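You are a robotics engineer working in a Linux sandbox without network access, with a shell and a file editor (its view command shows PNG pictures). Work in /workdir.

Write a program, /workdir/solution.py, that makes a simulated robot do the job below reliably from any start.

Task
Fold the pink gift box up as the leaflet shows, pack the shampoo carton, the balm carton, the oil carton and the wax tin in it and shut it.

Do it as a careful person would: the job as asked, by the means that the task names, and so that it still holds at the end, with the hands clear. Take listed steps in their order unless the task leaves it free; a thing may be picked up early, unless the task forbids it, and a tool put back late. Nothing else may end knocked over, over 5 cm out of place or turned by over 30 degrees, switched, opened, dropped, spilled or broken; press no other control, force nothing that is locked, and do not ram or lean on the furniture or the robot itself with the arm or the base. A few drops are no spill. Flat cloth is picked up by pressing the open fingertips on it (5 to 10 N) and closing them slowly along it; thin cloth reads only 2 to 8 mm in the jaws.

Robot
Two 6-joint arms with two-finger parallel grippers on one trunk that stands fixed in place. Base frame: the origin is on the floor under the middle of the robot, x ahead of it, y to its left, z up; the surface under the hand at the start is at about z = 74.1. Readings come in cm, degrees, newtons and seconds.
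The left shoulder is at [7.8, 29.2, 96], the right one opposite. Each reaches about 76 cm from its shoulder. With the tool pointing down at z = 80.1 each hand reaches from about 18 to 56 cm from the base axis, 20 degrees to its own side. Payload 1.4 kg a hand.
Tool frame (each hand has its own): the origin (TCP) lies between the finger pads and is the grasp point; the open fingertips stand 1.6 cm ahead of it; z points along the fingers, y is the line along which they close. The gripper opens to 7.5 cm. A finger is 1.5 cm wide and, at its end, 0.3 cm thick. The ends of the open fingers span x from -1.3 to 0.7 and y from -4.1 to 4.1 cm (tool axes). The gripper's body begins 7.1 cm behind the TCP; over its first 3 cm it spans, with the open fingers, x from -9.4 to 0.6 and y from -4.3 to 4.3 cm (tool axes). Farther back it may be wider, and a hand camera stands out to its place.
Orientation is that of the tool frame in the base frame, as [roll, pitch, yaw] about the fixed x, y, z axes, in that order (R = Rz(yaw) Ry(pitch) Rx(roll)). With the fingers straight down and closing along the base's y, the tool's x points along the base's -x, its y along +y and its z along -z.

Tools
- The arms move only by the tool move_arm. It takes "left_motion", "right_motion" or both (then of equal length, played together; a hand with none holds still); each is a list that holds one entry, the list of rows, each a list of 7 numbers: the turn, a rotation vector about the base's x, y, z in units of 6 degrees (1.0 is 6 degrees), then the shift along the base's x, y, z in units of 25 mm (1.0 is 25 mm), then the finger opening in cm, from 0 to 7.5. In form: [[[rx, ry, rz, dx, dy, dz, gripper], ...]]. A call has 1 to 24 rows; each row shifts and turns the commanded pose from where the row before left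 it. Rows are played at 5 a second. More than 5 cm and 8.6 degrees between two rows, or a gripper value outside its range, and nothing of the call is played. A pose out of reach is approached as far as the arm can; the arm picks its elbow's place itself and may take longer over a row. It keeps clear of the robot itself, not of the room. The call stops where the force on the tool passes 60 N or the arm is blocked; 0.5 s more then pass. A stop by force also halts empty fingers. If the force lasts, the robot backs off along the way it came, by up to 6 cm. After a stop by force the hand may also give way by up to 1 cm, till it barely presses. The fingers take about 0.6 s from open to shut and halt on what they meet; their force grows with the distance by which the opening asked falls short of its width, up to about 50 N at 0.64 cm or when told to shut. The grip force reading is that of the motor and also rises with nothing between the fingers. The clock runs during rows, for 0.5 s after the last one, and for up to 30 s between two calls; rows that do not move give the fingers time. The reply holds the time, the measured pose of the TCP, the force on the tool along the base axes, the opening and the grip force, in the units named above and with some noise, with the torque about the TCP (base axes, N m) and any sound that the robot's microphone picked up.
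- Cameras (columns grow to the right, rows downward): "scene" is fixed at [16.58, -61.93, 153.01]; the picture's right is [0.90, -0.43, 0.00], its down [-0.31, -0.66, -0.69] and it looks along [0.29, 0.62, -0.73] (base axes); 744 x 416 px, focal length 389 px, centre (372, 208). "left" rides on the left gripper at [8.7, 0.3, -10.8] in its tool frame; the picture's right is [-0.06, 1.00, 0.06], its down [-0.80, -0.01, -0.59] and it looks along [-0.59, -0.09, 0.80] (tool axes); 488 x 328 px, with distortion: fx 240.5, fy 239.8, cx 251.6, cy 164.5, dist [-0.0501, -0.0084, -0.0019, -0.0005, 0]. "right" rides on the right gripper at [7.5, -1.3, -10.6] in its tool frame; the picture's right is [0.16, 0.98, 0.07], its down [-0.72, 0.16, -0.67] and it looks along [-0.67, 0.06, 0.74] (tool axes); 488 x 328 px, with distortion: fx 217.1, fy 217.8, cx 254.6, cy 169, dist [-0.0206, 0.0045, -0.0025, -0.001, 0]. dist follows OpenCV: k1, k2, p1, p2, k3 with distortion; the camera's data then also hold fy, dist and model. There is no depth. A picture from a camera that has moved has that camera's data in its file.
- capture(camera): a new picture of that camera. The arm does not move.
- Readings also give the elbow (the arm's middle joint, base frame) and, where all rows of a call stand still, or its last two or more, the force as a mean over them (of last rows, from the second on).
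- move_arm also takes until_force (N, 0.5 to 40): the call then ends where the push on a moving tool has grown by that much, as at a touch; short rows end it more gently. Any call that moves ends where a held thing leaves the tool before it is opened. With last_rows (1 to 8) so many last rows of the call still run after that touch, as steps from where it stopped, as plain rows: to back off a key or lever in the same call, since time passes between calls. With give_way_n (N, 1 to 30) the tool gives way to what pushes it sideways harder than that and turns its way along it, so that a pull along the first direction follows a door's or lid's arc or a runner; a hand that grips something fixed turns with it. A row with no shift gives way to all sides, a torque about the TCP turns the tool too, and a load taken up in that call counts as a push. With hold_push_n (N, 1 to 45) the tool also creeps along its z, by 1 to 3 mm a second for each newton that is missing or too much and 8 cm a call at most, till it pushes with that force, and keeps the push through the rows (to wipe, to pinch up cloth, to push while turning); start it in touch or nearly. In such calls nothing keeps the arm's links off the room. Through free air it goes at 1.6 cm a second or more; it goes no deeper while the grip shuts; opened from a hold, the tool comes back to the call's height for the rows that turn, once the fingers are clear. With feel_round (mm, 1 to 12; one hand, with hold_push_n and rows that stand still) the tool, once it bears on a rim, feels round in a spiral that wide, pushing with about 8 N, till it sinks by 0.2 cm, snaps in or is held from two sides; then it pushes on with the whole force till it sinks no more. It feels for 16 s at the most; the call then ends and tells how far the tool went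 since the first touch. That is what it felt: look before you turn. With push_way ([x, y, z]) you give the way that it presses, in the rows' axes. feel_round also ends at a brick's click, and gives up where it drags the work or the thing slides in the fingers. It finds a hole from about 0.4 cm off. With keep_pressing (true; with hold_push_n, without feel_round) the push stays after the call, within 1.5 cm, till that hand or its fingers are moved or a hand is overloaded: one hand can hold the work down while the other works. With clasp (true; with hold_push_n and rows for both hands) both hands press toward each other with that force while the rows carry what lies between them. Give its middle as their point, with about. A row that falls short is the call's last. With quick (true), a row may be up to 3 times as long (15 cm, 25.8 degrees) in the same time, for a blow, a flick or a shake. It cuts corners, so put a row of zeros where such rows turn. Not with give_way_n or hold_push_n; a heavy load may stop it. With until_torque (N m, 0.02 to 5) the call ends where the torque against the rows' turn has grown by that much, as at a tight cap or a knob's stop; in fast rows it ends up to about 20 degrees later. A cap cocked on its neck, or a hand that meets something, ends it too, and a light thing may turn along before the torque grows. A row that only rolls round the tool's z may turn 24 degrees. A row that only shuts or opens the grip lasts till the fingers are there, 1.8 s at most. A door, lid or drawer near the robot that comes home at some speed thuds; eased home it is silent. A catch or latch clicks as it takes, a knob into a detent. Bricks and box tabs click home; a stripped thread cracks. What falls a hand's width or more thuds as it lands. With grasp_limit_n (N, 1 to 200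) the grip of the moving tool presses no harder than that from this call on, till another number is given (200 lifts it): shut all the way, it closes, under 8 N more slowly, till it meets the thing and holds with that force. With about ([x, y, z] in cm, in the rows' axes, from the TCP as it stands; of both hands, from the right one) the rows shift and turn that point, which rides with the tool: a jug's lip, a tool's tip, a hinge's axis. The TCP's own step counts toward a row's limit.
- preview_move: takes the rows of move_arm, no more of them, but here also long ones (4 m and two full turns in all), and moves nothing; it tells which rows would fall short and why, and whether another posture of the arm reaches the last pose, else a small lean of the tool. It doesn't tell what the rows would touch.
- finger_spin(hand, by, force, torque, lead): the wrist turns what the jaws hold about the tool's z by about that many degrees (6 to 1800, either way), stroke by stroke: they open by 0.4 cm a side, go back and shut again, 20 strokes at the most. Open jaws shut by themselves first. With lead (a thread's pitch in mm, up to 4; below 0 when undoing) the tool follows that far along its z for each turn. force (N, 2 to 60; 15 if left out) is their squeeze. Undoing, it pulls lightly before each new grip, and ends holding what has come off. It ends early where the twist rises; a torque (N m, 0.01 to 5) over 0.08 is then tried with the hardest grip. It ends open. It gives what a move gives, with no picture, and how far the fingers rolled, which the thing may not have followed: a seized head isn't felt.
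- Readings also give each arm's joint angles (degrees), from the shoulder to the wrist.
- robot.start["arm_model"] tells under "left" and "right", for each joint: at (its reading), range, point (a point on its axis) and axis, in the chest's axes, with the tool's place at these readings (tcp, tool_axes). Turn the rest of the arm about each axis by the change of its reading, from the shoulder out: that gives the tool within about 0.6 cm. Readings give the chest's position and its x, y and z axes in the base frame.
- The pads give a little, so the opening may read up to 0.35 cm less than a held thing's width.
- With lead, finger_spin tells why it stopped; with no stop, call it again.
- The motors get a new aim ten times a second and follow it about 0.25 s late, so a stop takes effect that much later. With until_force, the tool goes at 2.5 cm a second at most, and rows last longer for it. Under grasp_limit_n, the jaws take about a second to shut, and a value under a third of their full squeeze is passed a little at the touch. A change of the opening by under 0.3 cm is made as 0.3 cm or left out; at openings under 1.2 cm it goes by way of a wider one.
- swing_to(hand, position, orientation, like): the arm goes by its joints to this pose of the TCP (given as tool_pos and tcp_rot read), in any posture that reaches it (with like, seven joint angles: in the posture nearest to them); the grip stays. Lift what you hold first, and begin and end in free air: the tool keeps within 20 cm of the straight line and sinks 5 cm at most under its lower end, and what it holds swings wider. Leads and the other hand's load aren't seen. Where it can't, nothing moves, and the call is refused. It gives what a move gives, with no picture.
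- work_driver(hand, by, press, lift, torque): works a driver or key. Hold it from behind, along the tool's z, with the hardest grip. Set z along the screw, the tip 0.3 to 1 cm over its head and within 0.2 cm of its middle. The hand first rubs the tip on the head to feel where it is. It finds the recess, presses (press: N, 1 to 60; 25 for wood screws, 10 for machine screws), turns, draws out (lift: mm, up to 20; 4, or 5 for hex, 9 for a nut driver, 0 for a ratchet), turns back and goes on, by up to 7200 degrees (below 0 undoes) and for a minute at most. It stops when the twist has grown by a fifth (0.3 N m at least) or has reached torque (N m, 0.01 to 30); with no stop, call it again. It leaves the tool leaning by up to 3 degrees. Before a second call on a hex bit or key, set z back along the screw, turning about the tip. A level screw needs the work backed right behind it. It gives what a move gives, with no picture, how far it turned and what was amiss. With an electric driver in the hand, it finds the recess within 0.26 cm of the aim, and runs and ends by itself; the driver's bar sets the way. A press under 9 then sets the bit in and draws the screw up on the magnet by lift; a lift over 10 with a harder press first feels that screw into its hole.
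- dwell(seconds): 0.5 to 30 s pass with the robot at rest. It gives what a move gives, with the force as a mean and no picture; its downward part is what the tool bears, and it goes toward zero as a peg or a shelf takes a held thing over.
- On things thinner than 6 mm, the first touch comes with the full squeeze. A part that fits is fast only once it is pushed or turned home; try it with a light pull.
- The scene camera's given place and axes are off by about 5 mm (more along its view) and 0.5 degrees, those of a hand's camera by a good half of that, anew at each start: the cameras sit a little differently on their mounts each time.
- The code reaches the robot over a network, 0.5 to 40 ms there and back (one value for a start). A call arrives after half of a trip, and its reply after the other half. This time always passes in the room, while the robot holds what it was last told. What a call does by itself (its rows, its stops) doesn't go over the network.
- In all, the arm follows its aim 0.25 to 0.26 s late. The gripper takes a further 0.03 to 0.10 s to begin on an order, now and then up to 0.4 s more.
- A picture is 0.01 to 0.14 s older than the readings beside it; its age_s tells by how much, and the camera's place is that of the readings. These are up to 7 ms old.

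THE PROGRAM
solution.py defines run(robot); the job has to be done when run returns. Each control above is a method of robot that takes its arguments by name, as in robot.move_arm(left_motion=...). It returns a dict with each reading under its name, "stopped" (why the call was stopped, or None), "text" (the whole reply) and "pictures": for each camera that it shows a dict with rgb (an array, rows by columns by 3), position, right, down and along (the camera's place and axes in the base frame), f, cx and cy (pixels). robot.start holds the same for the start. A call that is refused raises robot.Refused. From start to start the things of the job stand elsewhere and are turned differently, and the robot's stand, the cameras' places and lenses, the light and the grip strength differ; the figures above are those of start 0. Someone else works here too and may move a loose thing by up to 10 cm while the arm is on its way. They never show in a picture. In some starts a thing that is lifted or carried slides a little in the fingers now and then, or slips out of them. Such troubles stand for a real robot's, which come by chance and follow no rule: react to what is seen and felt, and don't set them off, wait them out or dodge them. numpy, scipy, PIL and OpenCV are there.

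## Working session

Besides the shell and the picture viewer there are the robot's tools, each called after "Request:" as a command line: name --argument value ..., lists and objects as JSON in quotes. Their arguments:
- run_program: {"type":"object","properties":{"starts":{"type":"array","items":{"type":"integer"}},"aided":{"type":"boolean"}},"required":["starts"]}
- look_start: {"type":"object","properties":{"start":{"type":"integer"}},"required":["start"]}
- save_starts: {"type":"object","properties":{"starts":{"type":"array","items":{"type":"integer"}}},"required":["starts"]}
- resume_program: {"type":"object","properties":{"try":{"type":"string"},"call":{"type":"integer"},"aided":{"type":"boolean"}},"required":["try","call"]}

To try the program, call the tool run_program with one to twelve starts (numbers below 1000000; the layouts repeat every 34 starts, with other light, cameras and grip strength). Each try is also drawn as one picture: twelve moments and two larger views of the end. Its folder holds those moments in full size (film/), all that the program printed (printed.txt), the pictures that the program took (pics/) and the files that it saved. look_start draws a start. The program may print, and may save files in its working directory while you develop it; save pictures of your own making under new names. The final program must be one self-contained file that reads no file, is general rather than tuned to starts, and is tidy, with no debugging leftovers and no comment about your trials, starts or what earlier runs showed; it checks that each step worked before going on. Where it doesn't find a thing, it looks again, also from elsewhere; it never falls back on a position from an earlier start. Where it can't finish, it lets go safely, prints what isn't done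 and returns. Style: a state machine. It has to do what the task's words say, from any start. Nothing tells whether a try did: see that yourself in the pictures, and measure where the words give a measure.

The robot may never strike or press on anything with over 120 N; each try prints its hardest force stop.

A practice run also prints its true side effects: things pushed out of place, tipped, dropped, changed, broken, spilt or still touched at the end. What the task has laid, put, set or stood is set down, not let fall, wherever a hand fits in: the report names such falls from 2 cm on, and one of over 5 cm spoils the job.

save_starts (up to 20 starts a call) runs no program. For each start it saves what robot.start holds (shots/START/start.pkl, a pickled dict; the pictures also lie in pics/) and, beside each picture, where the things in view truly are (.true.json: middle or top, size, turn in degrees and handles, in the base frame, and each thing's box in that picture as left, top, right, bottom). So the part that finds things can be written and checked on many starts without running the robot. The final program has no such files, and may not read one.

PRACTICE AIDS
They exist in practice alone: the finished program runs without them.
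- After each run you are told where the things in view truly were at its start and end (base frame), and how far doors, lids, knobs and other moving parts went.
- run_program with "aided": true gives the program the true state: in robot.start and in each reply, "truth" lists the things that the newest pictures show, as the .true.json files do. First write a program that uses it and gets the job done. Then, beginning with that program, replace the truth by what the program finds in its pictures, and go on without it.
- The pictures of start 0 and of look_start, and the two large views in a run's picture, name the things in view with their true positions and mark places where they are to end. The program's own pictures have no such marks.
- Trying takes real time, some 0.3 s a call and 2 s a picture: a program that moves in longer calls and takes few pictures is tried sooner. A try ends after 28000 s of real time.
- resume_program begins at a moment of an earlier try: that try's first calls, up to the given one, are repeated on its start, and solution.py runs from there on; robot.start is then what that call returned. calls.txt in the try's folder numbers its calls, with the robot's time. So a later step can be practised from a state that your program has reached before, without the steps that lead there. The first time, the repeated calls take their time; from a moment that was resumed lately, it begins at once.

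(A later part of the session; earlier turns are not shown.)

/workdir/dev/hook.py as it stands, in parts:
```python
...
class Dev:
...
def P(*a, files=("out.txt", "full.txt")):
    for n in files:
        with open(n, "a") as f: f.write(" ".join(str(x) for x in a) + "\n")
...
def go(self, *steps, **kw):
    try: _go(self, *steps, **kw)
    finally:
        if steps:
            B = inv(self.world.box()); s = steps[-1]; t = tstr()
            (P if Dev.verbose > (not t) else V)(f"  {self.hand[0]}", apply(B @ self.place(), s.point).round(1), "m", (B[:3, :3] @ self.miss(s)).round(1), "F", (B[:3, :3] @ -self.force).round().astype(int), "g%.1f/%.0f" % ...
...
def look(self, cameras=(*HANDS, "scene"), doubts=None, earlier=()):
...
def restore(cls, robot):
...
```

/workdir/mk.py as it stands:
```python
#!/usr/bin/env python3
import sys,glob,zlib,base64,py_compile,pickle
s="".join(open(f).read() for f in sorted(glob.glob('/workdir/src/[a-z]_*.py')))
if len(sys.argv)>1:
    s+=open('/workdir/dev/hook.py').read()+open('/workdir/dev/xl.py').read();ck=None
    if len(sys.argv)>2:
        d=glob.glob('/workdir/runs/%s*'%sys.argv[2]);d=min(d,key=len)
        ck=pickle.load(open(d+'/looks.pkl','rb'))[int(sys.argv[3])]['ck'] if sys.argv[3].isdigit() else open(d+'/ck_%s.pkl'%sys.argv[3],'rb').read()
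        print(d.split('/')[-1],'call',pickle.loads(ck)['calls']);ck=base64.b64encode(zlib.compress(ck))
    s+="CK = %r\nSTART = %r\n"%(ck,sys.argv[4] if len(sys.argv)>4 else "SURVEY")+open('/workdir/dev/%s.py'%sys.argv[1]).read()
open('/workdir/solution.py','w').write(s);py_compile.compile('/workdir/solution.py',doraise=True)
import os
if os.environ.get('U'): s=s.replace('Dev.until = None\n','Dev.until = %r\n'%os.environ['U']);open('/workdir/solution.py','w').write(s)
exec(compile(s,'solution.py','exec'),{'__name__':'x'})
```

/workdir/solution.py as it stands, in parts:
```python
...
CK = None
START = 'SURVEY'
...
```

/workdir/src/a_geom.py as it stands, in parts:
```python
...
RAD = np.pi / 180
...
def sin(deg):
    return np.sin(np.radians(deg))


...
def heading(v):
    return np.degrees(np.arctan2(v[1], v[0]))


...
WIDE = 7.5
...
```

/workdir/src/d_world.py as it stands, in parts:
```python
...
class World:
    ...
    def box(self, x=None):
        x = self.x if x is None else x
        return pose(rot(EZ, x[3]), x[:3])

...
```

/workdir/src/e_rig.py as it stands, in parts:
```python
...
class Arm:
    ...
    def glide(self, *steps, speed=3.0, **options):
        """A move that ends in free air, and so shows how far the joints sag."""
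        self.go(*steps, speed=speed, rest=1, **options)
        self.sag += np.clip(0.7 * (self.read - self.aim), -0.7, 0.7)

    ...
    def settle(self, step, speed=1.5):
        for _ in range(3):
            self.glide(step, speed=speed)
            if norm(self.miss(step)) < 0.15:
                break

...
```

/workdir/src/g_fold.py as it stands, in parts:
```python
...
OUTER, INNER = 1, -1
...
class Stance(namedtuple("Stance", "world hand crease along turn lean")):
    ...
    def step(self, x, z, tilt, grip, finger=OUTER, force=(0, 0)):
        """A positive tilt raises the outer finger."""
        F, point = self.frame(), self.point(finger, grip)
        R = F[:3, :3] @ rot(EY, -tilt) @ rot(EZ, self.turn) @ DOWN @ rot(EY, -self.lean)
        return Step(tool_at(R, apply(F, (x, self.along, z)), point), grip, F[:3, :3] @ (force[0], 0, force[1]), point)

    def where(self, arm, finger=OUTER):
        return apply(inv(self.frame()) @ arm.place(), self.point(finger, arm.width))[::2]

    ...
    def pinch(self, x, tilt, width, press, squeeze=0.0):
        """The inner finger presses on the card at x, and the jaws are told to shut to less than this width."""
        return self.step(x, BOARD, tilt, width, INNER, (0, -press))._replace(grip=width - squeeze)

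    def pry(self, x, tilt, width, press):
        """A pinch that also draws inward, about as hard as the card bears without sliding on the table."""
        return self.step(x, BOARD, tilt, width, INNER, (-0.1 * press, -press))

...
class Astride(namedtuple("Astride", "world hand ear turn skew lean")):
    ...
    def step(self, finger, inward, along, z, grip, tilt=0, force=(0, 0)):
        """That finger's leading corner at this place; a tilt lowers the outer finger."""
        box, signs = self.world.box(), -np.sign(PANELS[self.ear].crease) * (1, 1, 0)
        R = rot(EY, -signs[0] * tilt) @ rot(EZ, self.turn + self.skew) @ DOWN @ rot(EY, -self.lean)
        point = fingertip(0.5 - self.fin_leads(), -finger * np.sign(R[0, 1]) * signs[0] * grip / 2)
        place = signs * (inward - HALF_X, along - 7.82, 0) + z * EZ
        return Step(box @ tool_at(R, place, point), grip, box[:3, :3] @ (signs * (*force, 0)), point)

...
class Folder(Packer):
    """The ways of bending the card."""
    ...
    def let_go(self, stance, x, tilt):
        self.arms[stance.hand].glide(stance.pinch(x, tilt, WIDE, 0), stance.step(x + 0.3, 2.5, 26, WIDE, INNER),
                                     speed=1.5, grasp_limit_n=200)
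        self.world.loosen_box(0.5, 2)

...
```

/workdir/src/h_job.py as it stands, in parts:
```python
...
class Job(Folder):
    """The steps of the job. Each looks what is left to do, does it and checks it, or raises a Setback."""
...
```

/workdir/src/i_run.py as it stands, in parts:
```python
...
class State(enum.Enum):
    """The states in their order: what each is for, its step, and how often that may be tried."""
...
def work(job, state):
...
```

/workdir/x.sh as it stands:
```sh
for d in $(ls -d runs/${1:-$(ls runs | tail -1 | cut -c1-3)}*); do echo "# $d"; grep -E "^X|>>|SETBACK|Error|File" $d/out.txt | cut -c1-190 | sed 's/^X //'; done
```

```bash
cd /workdir && cat > dev/x3.py <<'EOF'
def one(self, s, length, press, mode, up=7):
    arm = self.arms[s.hand]; x = length - 7.15; out = []
    arm.glide(s.step(x, 2.5, -5, WIDE, INNER)); self.look([s.hand])
    arm.settle(s.step(x, 1.2, -5, WIDE, INNER))
    arm.go(*[s.pinch(x, -5, WIDE, f) for f in (0, 5)], speed=0.3)
    A = lambda: Dev.ang.get(s.crease, -1)
    if mode == "sweep":
        low = np.inf
        for t in np.arange(-5, 3, 1.0):
            arm.go(s.pry(x, t, WIDE, press))
            low = min(low, s.where(arm)[1]); rise = s.where(arm)[1] - low
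            if rise > 0.15: break
        t = t - rise / WIDE / RAD - 0.5
        arm.go(s.pry(x, t, WIDE, press))
        for g in (6.8, 6.45, 6.1):
            arm.go(s.pry(x, t, g, press), rest=1)
            if arm.squeeze > 0.2 * press: break
    else:
        t = -6; arm.go(s.pry(x, t, WIDE, press)); low = s.where(arm)[1]
        for g in np.arange(7.05, 5.6, -0.32):
            o = s.where(arm)[0]; b = Dev.box["centre"][0]
            arm.go(s.pry(x, t, g, press), rest=1)
            out.append("(%.2f z%.2f S%.0f)" % (s.where(arm)[0] - o, s.where(arm)[1] - low, arm.squeeze))
            if arm.squeeze > 0.15 * press and g < 6.8: break
            t += 0.6 * (s.where(arm)[0] > o - 0.12 and arm.squeeze < 0.15 * press)
    edge = s.where(arm)[0]; out.append("t%.1f z%.2f g%.1f/%.0f a%.1f:" % (t, s.where(arm)[1] - low, arm.width, arm.squeeze, A()))
    t0 = heading(s.where(arm) - s.where(arm, INNER)); z0 = s.where(arm)[1]
    arm.go(s.pry(x + 0.3, t + up / 2, g - 0.31, press), s.pry(x + 0.6, t + up, g - 0.62, press), speed=0.3); g -= 0.62
    for k in range(7):
        out.append("%.1f/%.0f/%.2f" % (A(), arm.squeeze, s.where(arm)[1] - low - length * sin(A())))
        if A() < 1: break
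        arm.go(s.pry(x + 0.6, t + up, g, press), rest=2)
    self.let_go(s, s.where(arm, INNER)[0], t + up)
    P("X", mode, s.lean, *out)
def crack(self, s, length, top):
    for lean, mode in ((s.lean, "sweep"), (s.lean, "bear"), (0.01, "bear"), (8, "bear"), (8, "sweep")):
        one(self, s._replace(lean=lean), length, 34, mode)
    raise Halt
Folder.crack = crack
def main(robot):
    Dev.cheat = False; Dev.verbose = 0; Dev.maxfails = 1; Dev.until = None
    work(restore(Job, robot) if CK else Job(robot), State[START])
EOF
sed -i 's/c1-190/c1-260/' x.sh; ./mk.py x3
```

```text
(no output)
```

Request:
run_program --starts '[6,15]' --aided true

```text
start 6: the program ran to its end; ended at 148 s after 126 calls; force stops 0; side effects: none; picture: runs/094_start6/film.png
truly, at the start (base frame, cm): pink gift box middle [50.7, 5.0, 74.1], turned 0.0 degrees; shampoo carton middle [42.9, 43.4, 75.0], turned 44.0 degrees; pink gift box inside top [50.7, 5.2, 74.3], turned 0.0 degrees; balm carton middle [38.0, -36.3, 75.1], turned -124.0 degrees; oil carton middle [59.1, -35.0, 75.1], turned 164.0 degrees; wax tin middle [32.5, -5.3, 75.1], turned -33.0 degrees; pink gift box left back ear middle [39.2, 15.5, 74.1], turned to 0.0 degrees (shut 90.0, open 0.0); pink gift box left side middle [39.2, 5.0, 74.1], turned to 0.0 degrees (shut 90.0, open 0.0); pink gift box left lid wing middle [40.2, 25.8, 74.1], turned to 0.0 degrees (shut 90.0, open 0.0); pink gift box back wall middle [50.7, 15.6, 74.1], turned to -0.0 degrees (shut 90.0, open 0.0); pink gift box left front ear middle [39.2, -5.7, 74.1], turned to -0.0 degrees (shut 90.0, open 0.0); pink gift box lid middle [50.7, 25.6, 74.1], turned to 0.0 degrees (shut 90.0, open 0.0); pink gift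 box inner wall middle [50.7, -10.8, 74.1], turned to 0.0 degrees (shut 90.0, open 0.0); pink gift box front wall middle [50.7, -5.5, 74.1], turned to -0.0 degrees (shut 90.0, open 0.0); pink gift box wall top middle [50.7, -8.2, 74.1], turned to -0.0 degrees (shut 90.0, open 0.0); pink gift box lid flap middle [50.6, 35.1, 74.1], turned to 0.0 degrees (shut 90.0, open 0.0)
truly, at the end (base frame, cm): pink gift box middle [50.8, 4.5, 74.1], turned 0.0 degrees; shampoo carton middle [42.9, 43.4, 75.0], turned 44.0 degrees; pink gift box inside top [50.8, 4.6, 74.3], turned 0.0 degrees; balm carton middle [38.0, -36.3, 75.1], turned -124.0 degrees; oil carton middle [59.1, -35.0, 75.1], turned 164.0 degrees; wax tin middle [32.5, -5.3, 75.1], turned -33.0 degrees; pink gift box left back ear middle [39.4, 15.0, 74.1], turned to 0.0 degrees (shut 90.0, open 0.0); pink gift box left side middle [39.3, 4.6, 74.1], turned to 0.0 degrees (shut 90.0, open 0.0); pink gift box back wall middle [50.9, 15.0, 74.1], turned to 0.0 degrees (shut 90.0, open 0.0); pink gift box left lid wing middle [40.5, 25.4, 74.1], turned to 0.0 degrees (shut 90.0, open 0.0); pink gift box left front ear middle [39.2, -6.2, 74.1], turned to 0.0 degrees (shut 90.0, open 0.0); pink gift box lid middle [51.0, 25.0, 74.1], turned to -0.0 degrees (shut 90.0, open 0.0); pink gift box front wall middle [50.7, -6.1, 74.1], turned to 0.1 degrees (shut 90.0, open 0.0); pink gift box wall top middle [50.7, -8.8, 74.1], turned to -0.0 degrees (shut 90.0, open 0.0); pink gift box right back ear middle [62.4, 14.8, 74.1], turned to 0.0 degrees (shut 90.0, open 0.0); pink gift box right side middle [62.3, 4.4, 74.1], turned to 0.0 degrees (shut 90.0, open 0.0)
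truly, parts that move: pink gift box left back ear turns from 90 (shut) to 0 (open) degrees: 0 at the start, 0 to 0 on the way, 0 at the end; pink gift box left side turns from 90 (shut) to 0 (open) degrees: 0 at the start, 0 to 9.9 on the way, 0 at the end; pink gift box left lid wing turns from 90 (shut) to 0 (open) degrees: 0 at the start, 0 to 0 on the way, 0 at the end; pink gift box back wall turns from 90 (shut) to 0 (open) degrees: -0 at the start, -0 to 0.1 on the way, 0 at the end; pink gift box left front ear turns from 90 (shut) to 0 (open) degrees: -0 at the start, -0 to -0 on the way, 0 at the end; pink gift box lid turns from 90 (shut) to 0 (open) degrees: 0 at the start, -0.1 to 0 on the way, -0 at the end; pink gift box inner wall turns from 90 (shut) to 0 (open) degrees: 0 at the start, 0 to 0 on the way, 0 at the end; pink gift box front wall turns from 90 (shut) to 0 (open) degrees: -0 at the start, -0 to 0.1 on the way, 0.1 at the end

start 15: the program ran to its end; ended at 143 s after 124 calls; force stops 0; side effects: none; picture: runs/094_start15/film.png
truly, at the start (base frame, cm): pink gift box middle [43.2, 0.6, 73.3], turned 1.0 degrees; shampoo carton middle [47.1, 37.3, 74.3], turned 18.0 degrees; pink gift box inside top [43.2, 0.7, 73.5], turned 1.0 degrees; balm carton middle [61.7, -30.0, 74.3], turned 77.0 degrees; oil carton middle [29.0, -41.9, 74.3], turned 81.0 degrees; wax tin middle [27.2, 32.5, 74.3], turned -140.0 degrees; pink gift box left lid wing middle [32.3, 21.2, 73.3], turned to 0.0 degrees (shut 90.0, open 0.0); pink gift box lid middle [42.9, 21.1, 73.3], turned to 0.0 degrees (shut 90.0, open 0.0); pink gift box left back ear middle [31.5, 10.8, 73.3], turned to 0.0 degrees (shut 90.0, open 0.0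); pink gift box back wall middle [43.0, 11.1, 73.3], turned to -0.0 degrees (shut 90.0, open 0.0); pink gift box left front ear middle [31.9, -10.4, 73.3], turned to -0.0 degrees (shut 90.0, open 0.0); pink gift box lid flap middle [42.7, 30.6, 73.3], turned to 0.0 degrees (shut 90.0, open 0.0); pink gift box wall top middle [43.5, -12.6, 73.3], turned to -0.0 degrees (shut 90.0, open 0.0); pink gift box inner wall middle [43.5, -15.3, 73.3], turned to 0.0 degrees (shut 90.0, open 0.0); pink gift box front wall middle [43.4, -10.0, 73.3], turned to -0.0 degrees (shut 90.0, open 0.0); pink gift box left side middle [31.7, 0.4, 73.3], turned to 0.0 degrees (shut 90.0, open 0.0)
truly, at the end (base frame, cm): pink gift box middle [43.7, 0.5, 73.3], turned 1.0 degrees; pink gift box inside top [43.7, 0.7, 73.5], turned 1.0 degrees; balm carton middle [61.7, -30.0, 74.3], turned 77.0 degrees; oil carton middle [29.0, -41.9, 74.3], turned 81.0 degrees; wax tin middle [27.2, 32.5, 74.3], turned -140.0 degrees; pink gift box left side middle [32.2, 0.3, 73.3], turned to 0.0 degrees (shut 90.0, open 0.0); pink gift box left back ear middle [32.1, 10.8, 73.3], turned to 0.0 degrees (shut 90.0, open 0.0); pink gift box left front ear middle [32.4, -10.4, 73.3], turned to 0.0 degrees (shut 90.0, open 0.0); pink gift box back wall middle [43.6, 11.0, 73.3], turned to 0.0 degrees (shut 90.0, open 0.0); pink gift box front wall middle [43.9, -10.0, 73.3], turned to 0.2 degrees (shut 90.0, open 0.0); pink gift box left lid wing middle [32.9, 21.2, 73.3], turned to 0.0 degrees (shut 90.0, open 0.0); pink gift box wall top middle [44.0, -12.7, 73.3], turned to -0.0 degrees (shut 90.0, open 0.0); pink gift box lid middle [43.4, 21.0, 73.3], turned to -0.0 degrees (shut 90.0, open 0.0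); pink gift box inner wall middle [44.0, -15.3, 73.4], turned to -0.0 degrees (shut 90.0, open 0.0); pink gift box right side middle [55.3, 0.7, 73.3], turned to 0.0 degrees (shut 90.0, open 0.0); pink gift box right back ear middle [55.0, 11.2, 73.3], turned to 0.1 degrees (shut 90.0, open 0.0)
truly, parts that move: pink gift box left lid wing turns from 90 (shut) to 0 (open) degrees: 0 at the start, 0 to 0 on the way, 0 at the end; pink gift box lid turns from 90 (shut) to 0 (open) degrees: 0 at the start, -0.1 to 0 on the way, -0 at the end; pink gift box left back ear turns from 90 (shut) to 0 (open) degrees: 0 at the start, 0 to 0 on the way, 0 at the end; pink gift box back wall turns from 90 (shut) to 0 (open) degrees: -0 at the start, -0 to 0.1 on the way, 0 at the end; pink gift box left front ear turns from 90 (shut) to 0 (open) degrees: -0 at the start, -0 to -0 on the way, 0 at the end; pink gift box lid flap turns from 90 (shut) to 0 (open) degrees: 0 at the start, 0 to 0 on the way, 0 at the end; pink gift box wall top turns from 90 (shut) to 0 (open) degrees: -0 at the start, -0 to -0 on the way, -0 at the end; pink gift box inner wall turns from 90 (shut) to 0 (open) degrees: 0 at the start, 0 to 0 on the way, -0 at the end
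```

```bash
cd /workdir && ./x.sh
```

```text
# runs/094_start15
sweep 12 t-2.3 z0.04 g6.8/24 a0.5: 9.0/14/-0.02 9.0/14/-0.01 9.0/14/-0.02 9.0/14/-0.02 9.0/14/-0.02 9.0/14/-0.02 9.0/15/-0.02
bear 12 (-0.03 z-0.03 S7) (-0.27 z-0.01 S12) t-6.0 z-0.01 g6.9/12 a0.0: 4.0/28/-0.01 4.1/28/-0.00 4.1/28/-0.00 4.1/28/-0.00 4.1/27/-0.00 4.1/27/-0.00 4.1/27/-0.00
bear 0.01 (-0.08 z-0.01 S8) (-0.13 z-0.02 S9) t-6.0 z-0.02 g6.9/9 a0.8: 3.9/35/0.02 3.9/34/0.01 3.9/35/0.01 3.9/34/0.01 3.9/34/0.01 3.9/33/0.01 3.9/33/0.01
bear 8 (-0.04 z-0.02 S4) (-0.20 z-0.00 S5) t-5.4 z-0.00 g6.8/5 a0.8: 5.3/29/-0.02 5.3/29/-0.02 5.3/28/-0.02 5.2/28/-0.02 5.2/28/-0.02 5.2/28/-0.01 5.2/28/-0.01
sweep 8 t-1.1 z0.03 g6.9/10 a1.2: 9.5/14/0.04 9.5/14/0.00 9.5/14/0.00 9.5/14/0.00 9.5/13/0.00 9.5/13/0.00 9.5/13/0.00
# runs/094_start6
sweep -12 t-2.0 z0.04 g6.9/9 a0.3: 9.2/14/0.01 9.2/13/0.02 9.2/14/0.02 9.1/13/0.03 9.1/13/0.03 9.1/13/0.03 9.1/13/0.02
bear -12 (0.05 z-0.04 S0) (-0.12 z-0.01 S1) (-0.16 z-0.01 S3) (0.03 z-0.01 S9) t-5.4 z-0.01 g6.2/9 a0.4: 6.8/14/-0.03 6.8/13/-0.03 6.8/13/-0.03 6.8/13/-0.03 6.7/13/-0.02 6.7/13/-0.03 6.7/13/-0.03
bear 0.01 (-0.06 z-0.05 S0) (0.03 z-0.05 S0) (-0.02 z-0.03 S1) (-0.05 z0.01 S8) t-4.2 z0.01 g6.2/8 a1.0: 8.4/13/-0.13 8.4/12/-0.12 8.3/12/-0.11 8.3/12/-0.11 8.3/12/-0.11 8.3/12/-0.11 8.2/12/-0.10
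bear 8 (0.01 z-0.04 S0) (0.01 z-0.03 S1) (-0.29 z-0.02 S0) (-0.15 z-0.02 S12) t-4.8 z-0.02 g6.3/12 a0.6: 7.9/14/-0.06 7.9/13/-0.07 7.9/13/-0.07 7.9/14/-0.07 7.9/13/-0.07 7.9/13/-0.07 7.9/13/-0.07
sweep 8 t-3.3 z0.08 g6.6/14 a1.5: 9.9/13/-0.04 9.9/12/-0.04 9.9/12/-0.04 9.8/12/-0.04 9.8/12/-0.04 9.8/12/-0.04 9.8/11/-0.04
```

```bash
cd /workdir && ls && wc src/*.py && cat mk.py && ls dev runs 2>/dev/null | head -80
```

```text
__pycache__
b.sh
c.sh
dev
f.sh
mk.py
o.sh
pics
runs
shots
solution.py
src
start0
v
x.sh
   194    984   6498 src/a_geom.py
   120    684   5125 src/b_blank.py
   164   1177   8713 src/c_view.py
   295   1854  15494 src/d_world.py
    81    472   3713 src/e_goods.py
   383   2270  19685 src/e_rig.py
   213   1228  11292 src/f_pack.py
   610   3995  33836 src/g_fold.py
   339   1538  16297 src/h_job.py
    54    239   1954 src/i_run.py
  2453  14441 122607 total
#!/usr/bin/env python3
import sys,glob,zlib,base64,py_compile,pickle
s="".join(open(f).read() for f in sorted(glob.glob('/workdir/src/[a-z]_*.py')))
if len(sys.argv)>1:
    s+=open('/workdir/dev/hook.py').read()+open('/workdir/dev/xl.py').read();ck=None
    if len(sys.argv)>2:
        d=glob.glob('/workdir/runs/%s*'%sys.argv[2]);d=min(d,key=len)
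        ck=pickle.load(open(d+'/looks.pkl','rb'))[int(sys.argv[3])]['ck'] if sys.argv[3].isdigit() else open(d+'/ck_%s.pkl'%sys.argv[3],'rb').read()
        print(d.split('/')[-1],'call',pickle.loads(ck)['calls']);ck=base64.b64encode(zlib.compress(ck))
    s+="CK = %r\nSTART = %r\n"%(ck,sys.argv[4] if len(sys.argv)>4 else "SURVEY")+open('/workdir/dev/%s.py'%sys.argv[1]).read()
open('/workdir/solution.py','w').write(s);py_compile.compile('/workdir/solution.py',doraise=True)
import os
if os.environ.get('U'): s=s.replace('Dev.until = None\n','Dev.until = %r\n'%os.environ['U']);open('/workdir/solution.py','w').write(s)
exec(compile(s,'solution.py','exec'),{'__name__':'x'})
dev:
brief.py
cal1.py
cal2.py
cal3.py
cal4.py
cal5.py
cam.py
cr.py
cs.py
ed.py
exp_lib.py
hook.py
kin.py
lk.py
model.py
mont.py
off.py
old
pc.py
pl2.py
plans.py
q1.py
q2.py
q3.py
q4.py
sec.sh
seq.py
sum.py
sv.py
t2.py
t3.py
t4.py
t5.py
t6.py
t7.py
t8.py
tools.py
track0.py
ve.py
vs.py
vs2.py
vs3.py
vs4.py
vs5.py
x1.py
x2.py
x3.py
xl.py

runs:
003_start15
004_start15
005_start15
006_start15
007_start15
008_start15
009_start15
010_start15
011_start15
012_start15
013_start15
014_start15
015_start15
016_start15
017_start14
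018_start14
019_start14
020_start14
021_start14
022_start14
022_start17
022_start5
023_start14
024_start14
025_start14
026_start14
027_start14
028_start14
029_start14
```

```bash
cd /workdir && cat src/e_rig.py
```

```text
# ---------------------------------------------------------------- moving

class Setback(Exception):
    """A step went wrong and may be tried again."""


class Step(namedtuple("Step", "T grip force point", defaults=((0, 0, 0), pad()))):
    """A true tool pose and an opening, with the force that this point of the tool is to exert there."""

    def raised(self, height):
        return Step(pose(p=(0, 0, height)) @ self.T, self.grip, point=self.point)

    def load(self, hand, q):
        """By how much the soft joints must be commanded beyond q to give that force, short of their counting as blocked."""
        if not np.any(self.force):
            return np.zeros(6)
        (axes, points), T = joint_axes(hand, q), fk(hand, q)
        load = (np.cross(apply(T, self.point) - points, self.force) * axes).sum(1) / 100 / STIFFNESS
        return load * min(17.5 / norm((fk(hand, q + load) - T)[:3, 3]), 1)


class Arm:
    def __init__(self, robot, hand, world):
        self.robot, self.hand, self.world = robot, hand, world
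        self.sag, self.way = np.zeros(6), np.zeros(6)
        self.take(robot.start)
        self.grip = float(np.clip(self.width, 0, WIDE))
        self.halt()
        self.mate, self.clicks = None, 0
        self.carried = None   # the good in the jaws, in the tool's frame

    @staticmethod
    def pose_read(reply, hand):
        return pose(Rotation.from_euler("xyz", reply[hand + "_tcp_rot"], degrees=True).as_matrix(),
                    reply[hand + "_tool_pos"])

    def take(self, reply):
        self.read = ik(self.hand, self.pose_read(reply, self.hand))
        self.width = reply[self.hand + "_grip_width"]
        self.squeeze = reply[self.hand + "_gripper_force"]
        self.force = np.array(reply[self.hand + "_ft_force"], float)

    def bend(self):
        return GEAR_GIVE * (self.read - self.command)

    def error(self):
        return self.world.joint_error(self.hand, self.read)

    def joints(self):
        return self.read + self.bend() + self.error()

    def tool(self, q):
        return self.world.base(self.hand) @ fk(self.hand, q)

    def postures(self, *poses):
        back = inv(self.world.base(self.hand))
        return np.array([ik(self.hand, back @ T) for T in poses])

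    def cover(self, q, grip):
        return apply(self.world.base(self.hand), ball_places(self.hand, q, grip))

    def place(self):
        return self.tool(self.joints())

    def aimed(self):
        return self.tool(self.aim + self.error())

    def balls(self):
        return self.cover(self.joints(), self.width)

    def here(self):
        return Step(self.place(), self.grip)

    def carry(self, good):
        """Notes how the good sits in the jaws, which centre it between them."""
        good = good.moved(inv(self.place()))
        self.carried = good.moved(pose(p=-good.place()[1] * EY))

    def orders_to(self, step, speed):
        """Commanded joints and openings that lead straight to the step, at most speed cm apart."""
        start, load, grip = self.aimed(), self.load, self.grip
        turn = rotvec(step.T[:3, :3] @ start[:3, :3].T)
        shift = apply(step.T, step.point) - apply(start, step.point)
        goal, = self.postures(step.T)
        more = step.load(self.hand, goal) - load
        n = int(max(norm(shift) / speed, (norm(turn) + norm(more)) / min(3 + 2 * speed, 7),
                    abs(step.grip - grip) / (2 * speed), abs(goal - self.error() - self.aim)[2] / (2.5 + 3 * speed))) + 1
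        orders = []
        for t in np.arange(1, n + 1) / n:
            R = cv2.Rodrigues(np.radians(t * turn))[0] @ start[:3, :3]
            q, = self.postures(tool_at(R, apply(start, step.point) + t * shift, step.point))
            aim = q - self.world.joint_error(self.hand, q)
            self.way = np.clip(self.way + (aim - self.aim) / 0.15, -1, 1)
            self.aim, self.load, self.grip = aim, load + t * more, grip + t * (step.grip - grip)
            command = aim + (1 + GEAR_GIVE) * self.load - self.sag + STICTION * self.way
            orders.append((np.clip(command, JOINT_LOW - 1, JOINT_HIGH + 1), float(np.clip(self.grip, 0, WIDE))))
        return orders

    def play(self, orders, **options):
        """Plays as many orders as one call takes, and returns those that are left."""
        rows, played = [], []
        while orders:
            (before, after), grip = fk(self.hand, [self.command, orders[0][0]]), orders[0][1]
            turn, shift = rotvec(after[:3, :3] @ before[:3, :3].T), after[:3, 3] - before[:3, 3]
            n = int(max(norm(turn) / 8.4, norm(shift) / 4.8)) + 1
            if len(rows) + n > 24:
                break
            rows += [[*(turn / 6 / n).tolist(), *(shift / 2.5 / n).tolist(), grip]] * n
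            self.command, played, orders = orders[0][0], played + orders[:1] * n, orders[1:]
        reply = self.robot.move_arm(**{self.hand + "_motion": [rows]}, **options)
        self.take(reply)
        self.clicks += reply["text"].count("click")
        if reply["stopped"]:
            self.mate.take(reply)
            slack = norm(self.mate.force) < 9
            card_left = re.search(r"row (\d+).*left the tool", reply["text"])
            if card_left and not self.carried:
                self.command = self.read
                if slack and self.mate.load.any():
                    self.mate.press_again()
                return played[int(card_left[1]) - 1:] + orders
            self.halt()
            if slack:
                self.mate.halt()
            raise Setback(f"the {self.hand} arm was stopped")
        if any(float(short) > 1 for short in re.findall(r"short by ([\d.]+) cm", reply["text"])):
            self.aim, self.load = self.read, np.zeros(6)
            raise Setback(f"the {self.hand} arm fell short")
        return orders

    def halt(self):
        """After a stop, an arm is commanded to about where it is."""
        self.command, self.aim, self.load = self.read, self.read, np.zeros(6)

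    def press_again(self):
        """Takes up the push that a stop has ended."""
        command, self.command = self.command, self.read
        self.play([(command, self.grip)])

    def realign(self):
        """In free air, an arm that is far off its aim shows where its command truly is."""
        if abs(self.read - self.command).max() > 1.3:
            self.sag = np.clip(self.sag, -0.4, 0.4)
            self.command, self.aim = self.read - self.sag + STICTION * self.way, self.read

    def go(self, *steps, speed=1.0, rest=0, **options):
        read, load = self.read, self.load
        orders = [order for step in steps for order in self.orders_to(step, speed)]
        orders += orders[-1:] * rest
        while orders:
            orders = self.play(orders, **options)
        self.world.arm_moved(self.hand, max(abs(self.read - read) + 8 * abs(self.load - load)), self.load)

    def glide(self, *steps, speed=3.0, **options):
        """A move that ends in free air, and so shows how far the joints sag."""
        self.go(*steps, speed=speed, rest=1, **options)
        self.sag += np.clip(0.7 * (self.read - self.aim), -0.7, 0.7)

    def relax(self):
        """Stops pushing, where the hand is."""
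        self.go(self.here(), speed=0.6)

    def miss(self, step):
        return apply(self.place(), step.point) - apply(step.T, step.point)

    def settle(self, step, speed=1.5):
        for _ in range(3):
            self.glide(step, speed=speed)
            if norm(self.miss(step)) < 0.15:
                break

    def follow(self, steps, push, most, stride=0.8):
        """Pushes along closely spaced steps, as hard as it takes up to a limit; tells whether it got to the end."""
        places = np.array([apply(step.T, step.point) for step in steps])
        ways = np.gradient(places, axis=0)
        along = np.append(0, np.cumsum(norm(np.diff(places, axis=0))))
        done, stalls = 0.0, 0
        while done < along[-1] - 0.5 * stride and stalls < 3:
            i = min(np.searchsorted(along, done + stride), len(steps) - 1)
            self.go(steps[i]._replace(force=steps[i].force + push * unit(ways[i])), speed=0.5)
            got = along[np.argmin([norm(self.miss(step)) for step in steps])]
            push = np.clip(push + 2.5 * (along[i] - got), 0, most)
            stalls, done = stalls + (push == most and got < done + 0.1), got
        return stalls < 3


class Rig:
    """Both arms and the cameras, and the room they have."""

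    def __init__(self, robot):
        self.robot = robot
        self.world = World({hand: inv(Arm.pose_read(robot.start, hand)) @ View(hand, robot.start["pictures"][hand]).T
                            for hand in HANDS})
        self.arms = {hand: Arm(robot, hand, self.world) for hand in HANDS}
        for hand in HANDS:
            self.arms[hand].mate = self.arms[OTHER[hand]]
        self.gains = dict.fromkeys(CAMERAS, 1)
        self.doubts = {}   # the ranges of the creases that are being worked on
        for camera in CAMERAS:
            view = self.view_of(camera, robot.start)
            self.gains[camera] = view.grey_gains(self.world.eye(view), self.world.x[2])

    def picture(self, camera):
        return self.view_of(camera, self.robot.capture(camera=camera))

    def view_of(self, camera, reply):
        view = View(camera, reply["pictures"][camera], self.gains[camera])
        if camera in HANDS:
            arm = self.arms[camera]
            view.read = arm.read = ik(camera, view.T @ inv(self.world.mounts[camera]))
            view.bend = arm.bend()
        eye = self.world.eye(view)
        for hand, arm in self.arms.items():
            view.hide_balls(eye, arm.balls(), RADII + (0.1 if hand == camera else 0.7))
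            if camera == "scene":
                base, _, elbow = frames(hand, arm.joints())[:3, :3, 3]
                view.hide_balls(eye, np.vstack([np.linspace(base, elbow, 7), base - 6 * EZ]), [5] * 8)
        return view

    def goods_about(self, but=None):
        world = self.world
        goods = [*world.goods.values(), *(good.moved(world.box()) for good in world.packed.values())]
        return [good for good in goods if good.name != but]

    def inspect(self, cameras=CAMERAS, earlier=()):
        """A look that finds out anew how the creases stand that are being worked on."""
        return self.look(cameras, self.doubts, earlier)

    def look(self, cameras=CAMERAS, doubts=None, earlier=()):
        """Updates the box from new pictures; doubts gives the range of each crease whose angle is not known."""
        views = [self.picture(camera) for camera in cameras]
        carried = [arm.carried.moved(arm.place()) for arm in self.arms.values() if arm.carried]
        masks = [view.free.copy() for view in views]
        for view, good in itertools.product(views, self.goods_about() + carried):
            if good.name not in self.world.packed or self.world.angle("lid") < 45:
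                view.hide(view.project(self.world.eye(view), good._replace(size=good.size + (1, 1, 0)).corners()))
        self.world.update([*earlier, *views], doubts or {})
        for view, mask in zip(views, masks):
            view.free = mask
        return views

    def standing(self, but=None):
        """Blocks for the goods and for the panels that rise from the table, but for one and what it carries."""
        poses = {name: T for name, T in self.world.poses().items() if but not in lineage(name)}
        blocks = [block for block in panel_blocks(poses) if top_of(block) > self.world.x[2] + 1]
        return blocks + [good.block() for good in self.goods_about(but)]

    def loose(self):
        """Blocks for the loose goods, with a margin around them."""
        return [good._replace(size=good.size + (2, 2, 0)).block() for good in self.world.goods.values()]

    def inland(self, points):
        """How far behind the table's near edge these points lie."""
        return apply(inv(self.world.table), points)[..., 0]

    def off_leaflet(self, points):
        """How far these points are from the space behind the blank where the leaflet stands."""
        inland, aside, height = np.moveaxis(apply(inv(self.world.table), points) - self.world.x[2] * EZ, -1, 0)
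        return np.maximum(self.world.depth + 0.25 * height - inland, abs(aside) - 26)

    def room(self, hand, steps, blocks=(), handled=(), beyond=0):
        """The least room (cm) that these steps leave to the joints' ends and to all around; and the arm's balls.

        The fingers may touch the handled blocks, and the arm may go so far beyond the border of the leaflet's space.
        """
        arm = self.arms[hand]
        q = arm.postures(*[step.T for step in steps])
        room = joint_margin(q - arm.error()).min() / 3
        if room < -3:
            return room, None
        loads = np.array([step.load(hand, posture) for step, posture in zip(steps, q)])
        grips, pressing = np.array([step.grip for step in steps]), abs(loads).max(1) > 3
        balls, sprung = arm.cover(q, grips), arm.cover(q + loads, grips)
        swept, height = np.concatenate([balls, sprung[pressing]]), balls[..., 2] - self.world.x[2]
        gaps = [room, joint_margin(q + loads - arm.error()) / 3, (21 - norm(sprung - balls)[:, 1]) / 2,
                (q[:, 2] - JOINT_LOW[2] - 12 * pressing) / 3,
                (swept[..., 0] - RADII - np.interp(swept[..., 2], (90, 100), (16, 14)))[:, BALLS[:, 0] == 6],
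                (height - RADII)[:, ~BLADE], self.off_leaflet(balls) + beyond - RADII]
        gaps += [self.inland(apply(step.T, step.point)) - 1 for step in steps if step.force[2] < -10]
        gaps += [block_distance(balls, *block) - RADII + 1 for block in blocks]
        gaps += [(block_distance(balls, *block) - RADII)[:, ~BLADE] + 1 for block in handled]
        return min(np.min(gap) for gap in gaps), swept

    @staticmethod
    def apart(balls, others):
        """The room between two arms, over any number of postures of each."""
        a, b = balls.reshape(-1, 3), others.reshape(-1, 3)
        return (cdist(a, b) - np.resize(RADII, len(a))[:, None] - np.resize(RADII, len(b))).min() - 3

    def rank(self, options, *around):
        """Options (cost, hand, steps, payload) as (room, cost, hand, balls, payload), the best first."""
        ranked = [(*self.room(hand, steps, *around), cost, hand, payload) for cost, hand, steps, payload in options]
        ranked = [(room, cost, hand, balls, payload) for room, balls, cost, hand, payload in ranked if room > -1]
        return sorted(ranked, key=lambda option: option[1] - self.comfort(option[0]))

    @staticmethod
    def comfort(room):
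        return -6 * np.exp(-room)

    def best(self, ranked):
        """The best of the ranked options, and how good it is."""
        return (self.comfort(ranked[0][0]) - ranked[0][1], ranked[0][4]) if ranked else (-np.inf, None)

    def choose(self, works, holds):
        """The best pair of ranked options that go with each other, and how good it is."""
        best = (-np.inf, None, None)
        for room, cost, hand, balls, work in works:
            for room2, cost2, hand2, balls2, hold in holds:
                score = self.comfort(room) + self.comfort(room2) - cost - cost2
                if score <= best[0]:
                    break
                if hand2 != hand:
                    score += self.comfort(self.apart(balls, balls2) / 2)
                    best = max(best, (score, work, hold), key=lambda pair: pair[0])
        return best

    def over(self, step):
        """The step, lifted clear of all that stands on the table."""
        step = step.raised(max(self.world.x[2] + WALL + 2.8 - apply(step.T, pad())[2], 0))
        balls = BALLS[BALLS[:, 0] == 6]
        places = apply(step.T, balls[:, 1:4] + np.outer(balls[:, 5], EY) * step.grip / 2)
        places = np.vstack([places] + [arm.carried.moved(step.T).corners() for arm in self.arms.values() if arm.carried])
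        lifts, radii = np.arange(0, 20.0), np.pad(balls[:, 4], (0, len(places) - len(balls)))
        close = [(block_distance(places + lifts[:, None, None] * EZ, *block) - radii).min(1) < 2 for block in self.standing()]
        return step.raised(max(lifts[np.any(close, 0)], default=-1) + 1 if close else 0)

    def parked(self, hand):
        return Step(pose(DOWN, (32, 36 * SIDE[hand], self.world.x[2] + 19)), self.arms[hand].grip)

    def route(self, hand, start, goal):
        """Steps from one pose to another by the joints, never sinking below the lower end, and over all in between."""
        arm = self.arms[hand]
        a, b = arm.postures(start.T, goal.T)
        shares = np.linspace(0, 1, 3 * int(abs(b - a).max() / 12) + 4)
        steps = [Step(arm.tool(a + t * (b - a)), start.grip + t * (goal.grip - start.grip)) for t in shares]
        heights, clear = np.transpose([(apply(step.T, pad())[2], apply(self.over(step).T, pad())[2]) for step in steps])
        rises = np.maximum(maximum_filter1d(clear * (clear > heights + 0.3), 5), np.maximum(heights, min(heights[[0, -1]]))) - heights
        path = [step.raised(rise) for step, rise in zip(steps[::3], rises[::3])]
        return path[int(rises[0] < 0.5):] + [steps[-1]] * int(rises[-1] > 0.01)

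    def travel(self, **goals):
        """Brings the hands to these steps in free air, one at a time, by the shortest way with room."""
        blocks, best = self.standing(), (-np.inf, [])
        for parks in ((), ("left",), ("right",), HANDS, HANDS[::-1]):
            for order in itertools.permutations(goals) if set(parks) <= set(goals) else ():
                now, legs, room = {hand: arm.here() for hand, arm in self.arms.items()}, [], np.inf
                for hand, goal in [(hand, self.parked(hand)) for hand in parks] + [(hand, goals[hand]) for hand in order]:
                    steps, still, mate = self.route(hand, now[hand], goal), now[OTHER[hand]], self.arms[OTHER[hand]]
                    free, balls = self.room(hand, steps, blocks)
                    if balls is not None:
                        free = min(free, self.apart(balls, mate.cover(mate.postures(still.T)[0], still.grip)) / 2)
                    room, now[hand] = min(room, free), goal
                    legs.append((hand, steps))
                score = self.comfort(room) - 0.1 * sum(len(steps) for _, steps in legs)
                if score > best[0]:
                    best = (score, legs)
        for hand, steps in best[1]:
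            if len(steps) > 1 or not np.allclose(steps[0].T, self.arms[hand].place(), atol=0.05, rtol=0.02):
                self.arms[hand].glide(*steps, speed=4.0)

    def park(self):
        self.travel(**{hand: self.parked(hand) for hand in HANDS})

    def overlook(self):
        """Looks at the box from over its two ends."""
        x, y, z = self.world.x[:3]
        self.travel(**{hand: self.over(Step(pose(DOWN, (min(x, 38), y + 4 + 17 * SIDE[hand], z + 17)), 0.5)) for hand in HANDS})
        self.inspect()

    def alone(self, hand, step):
        """Brings one hand over the step, with the other out of the way."""
        self.travel(**{OTHER[hand]: self.parked(OTHER[hand]), hand: self.over(step)})

    def lift(self, *hands):
        """Takes the hands straight up, leaning them back where the arm could not follow else."""
        for hand in hands:
            arm = self.arms[hand]
            here, axis = arm.here(), joint_axes(hand, arm.read)[0][1]
            ups = [self.over(here._replace(T=tool_at(rot(axis, -lean) @ here.T[:3, :3], apply(here.T, pad()))))
                   for lean in (0, 10, 20, 35, -15)]
            arm.glide(max(ups, key=lambda up: min(joint_margin(arm.postures(up.T)[0] - arm.error()), 2)), speed=2.0)
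```

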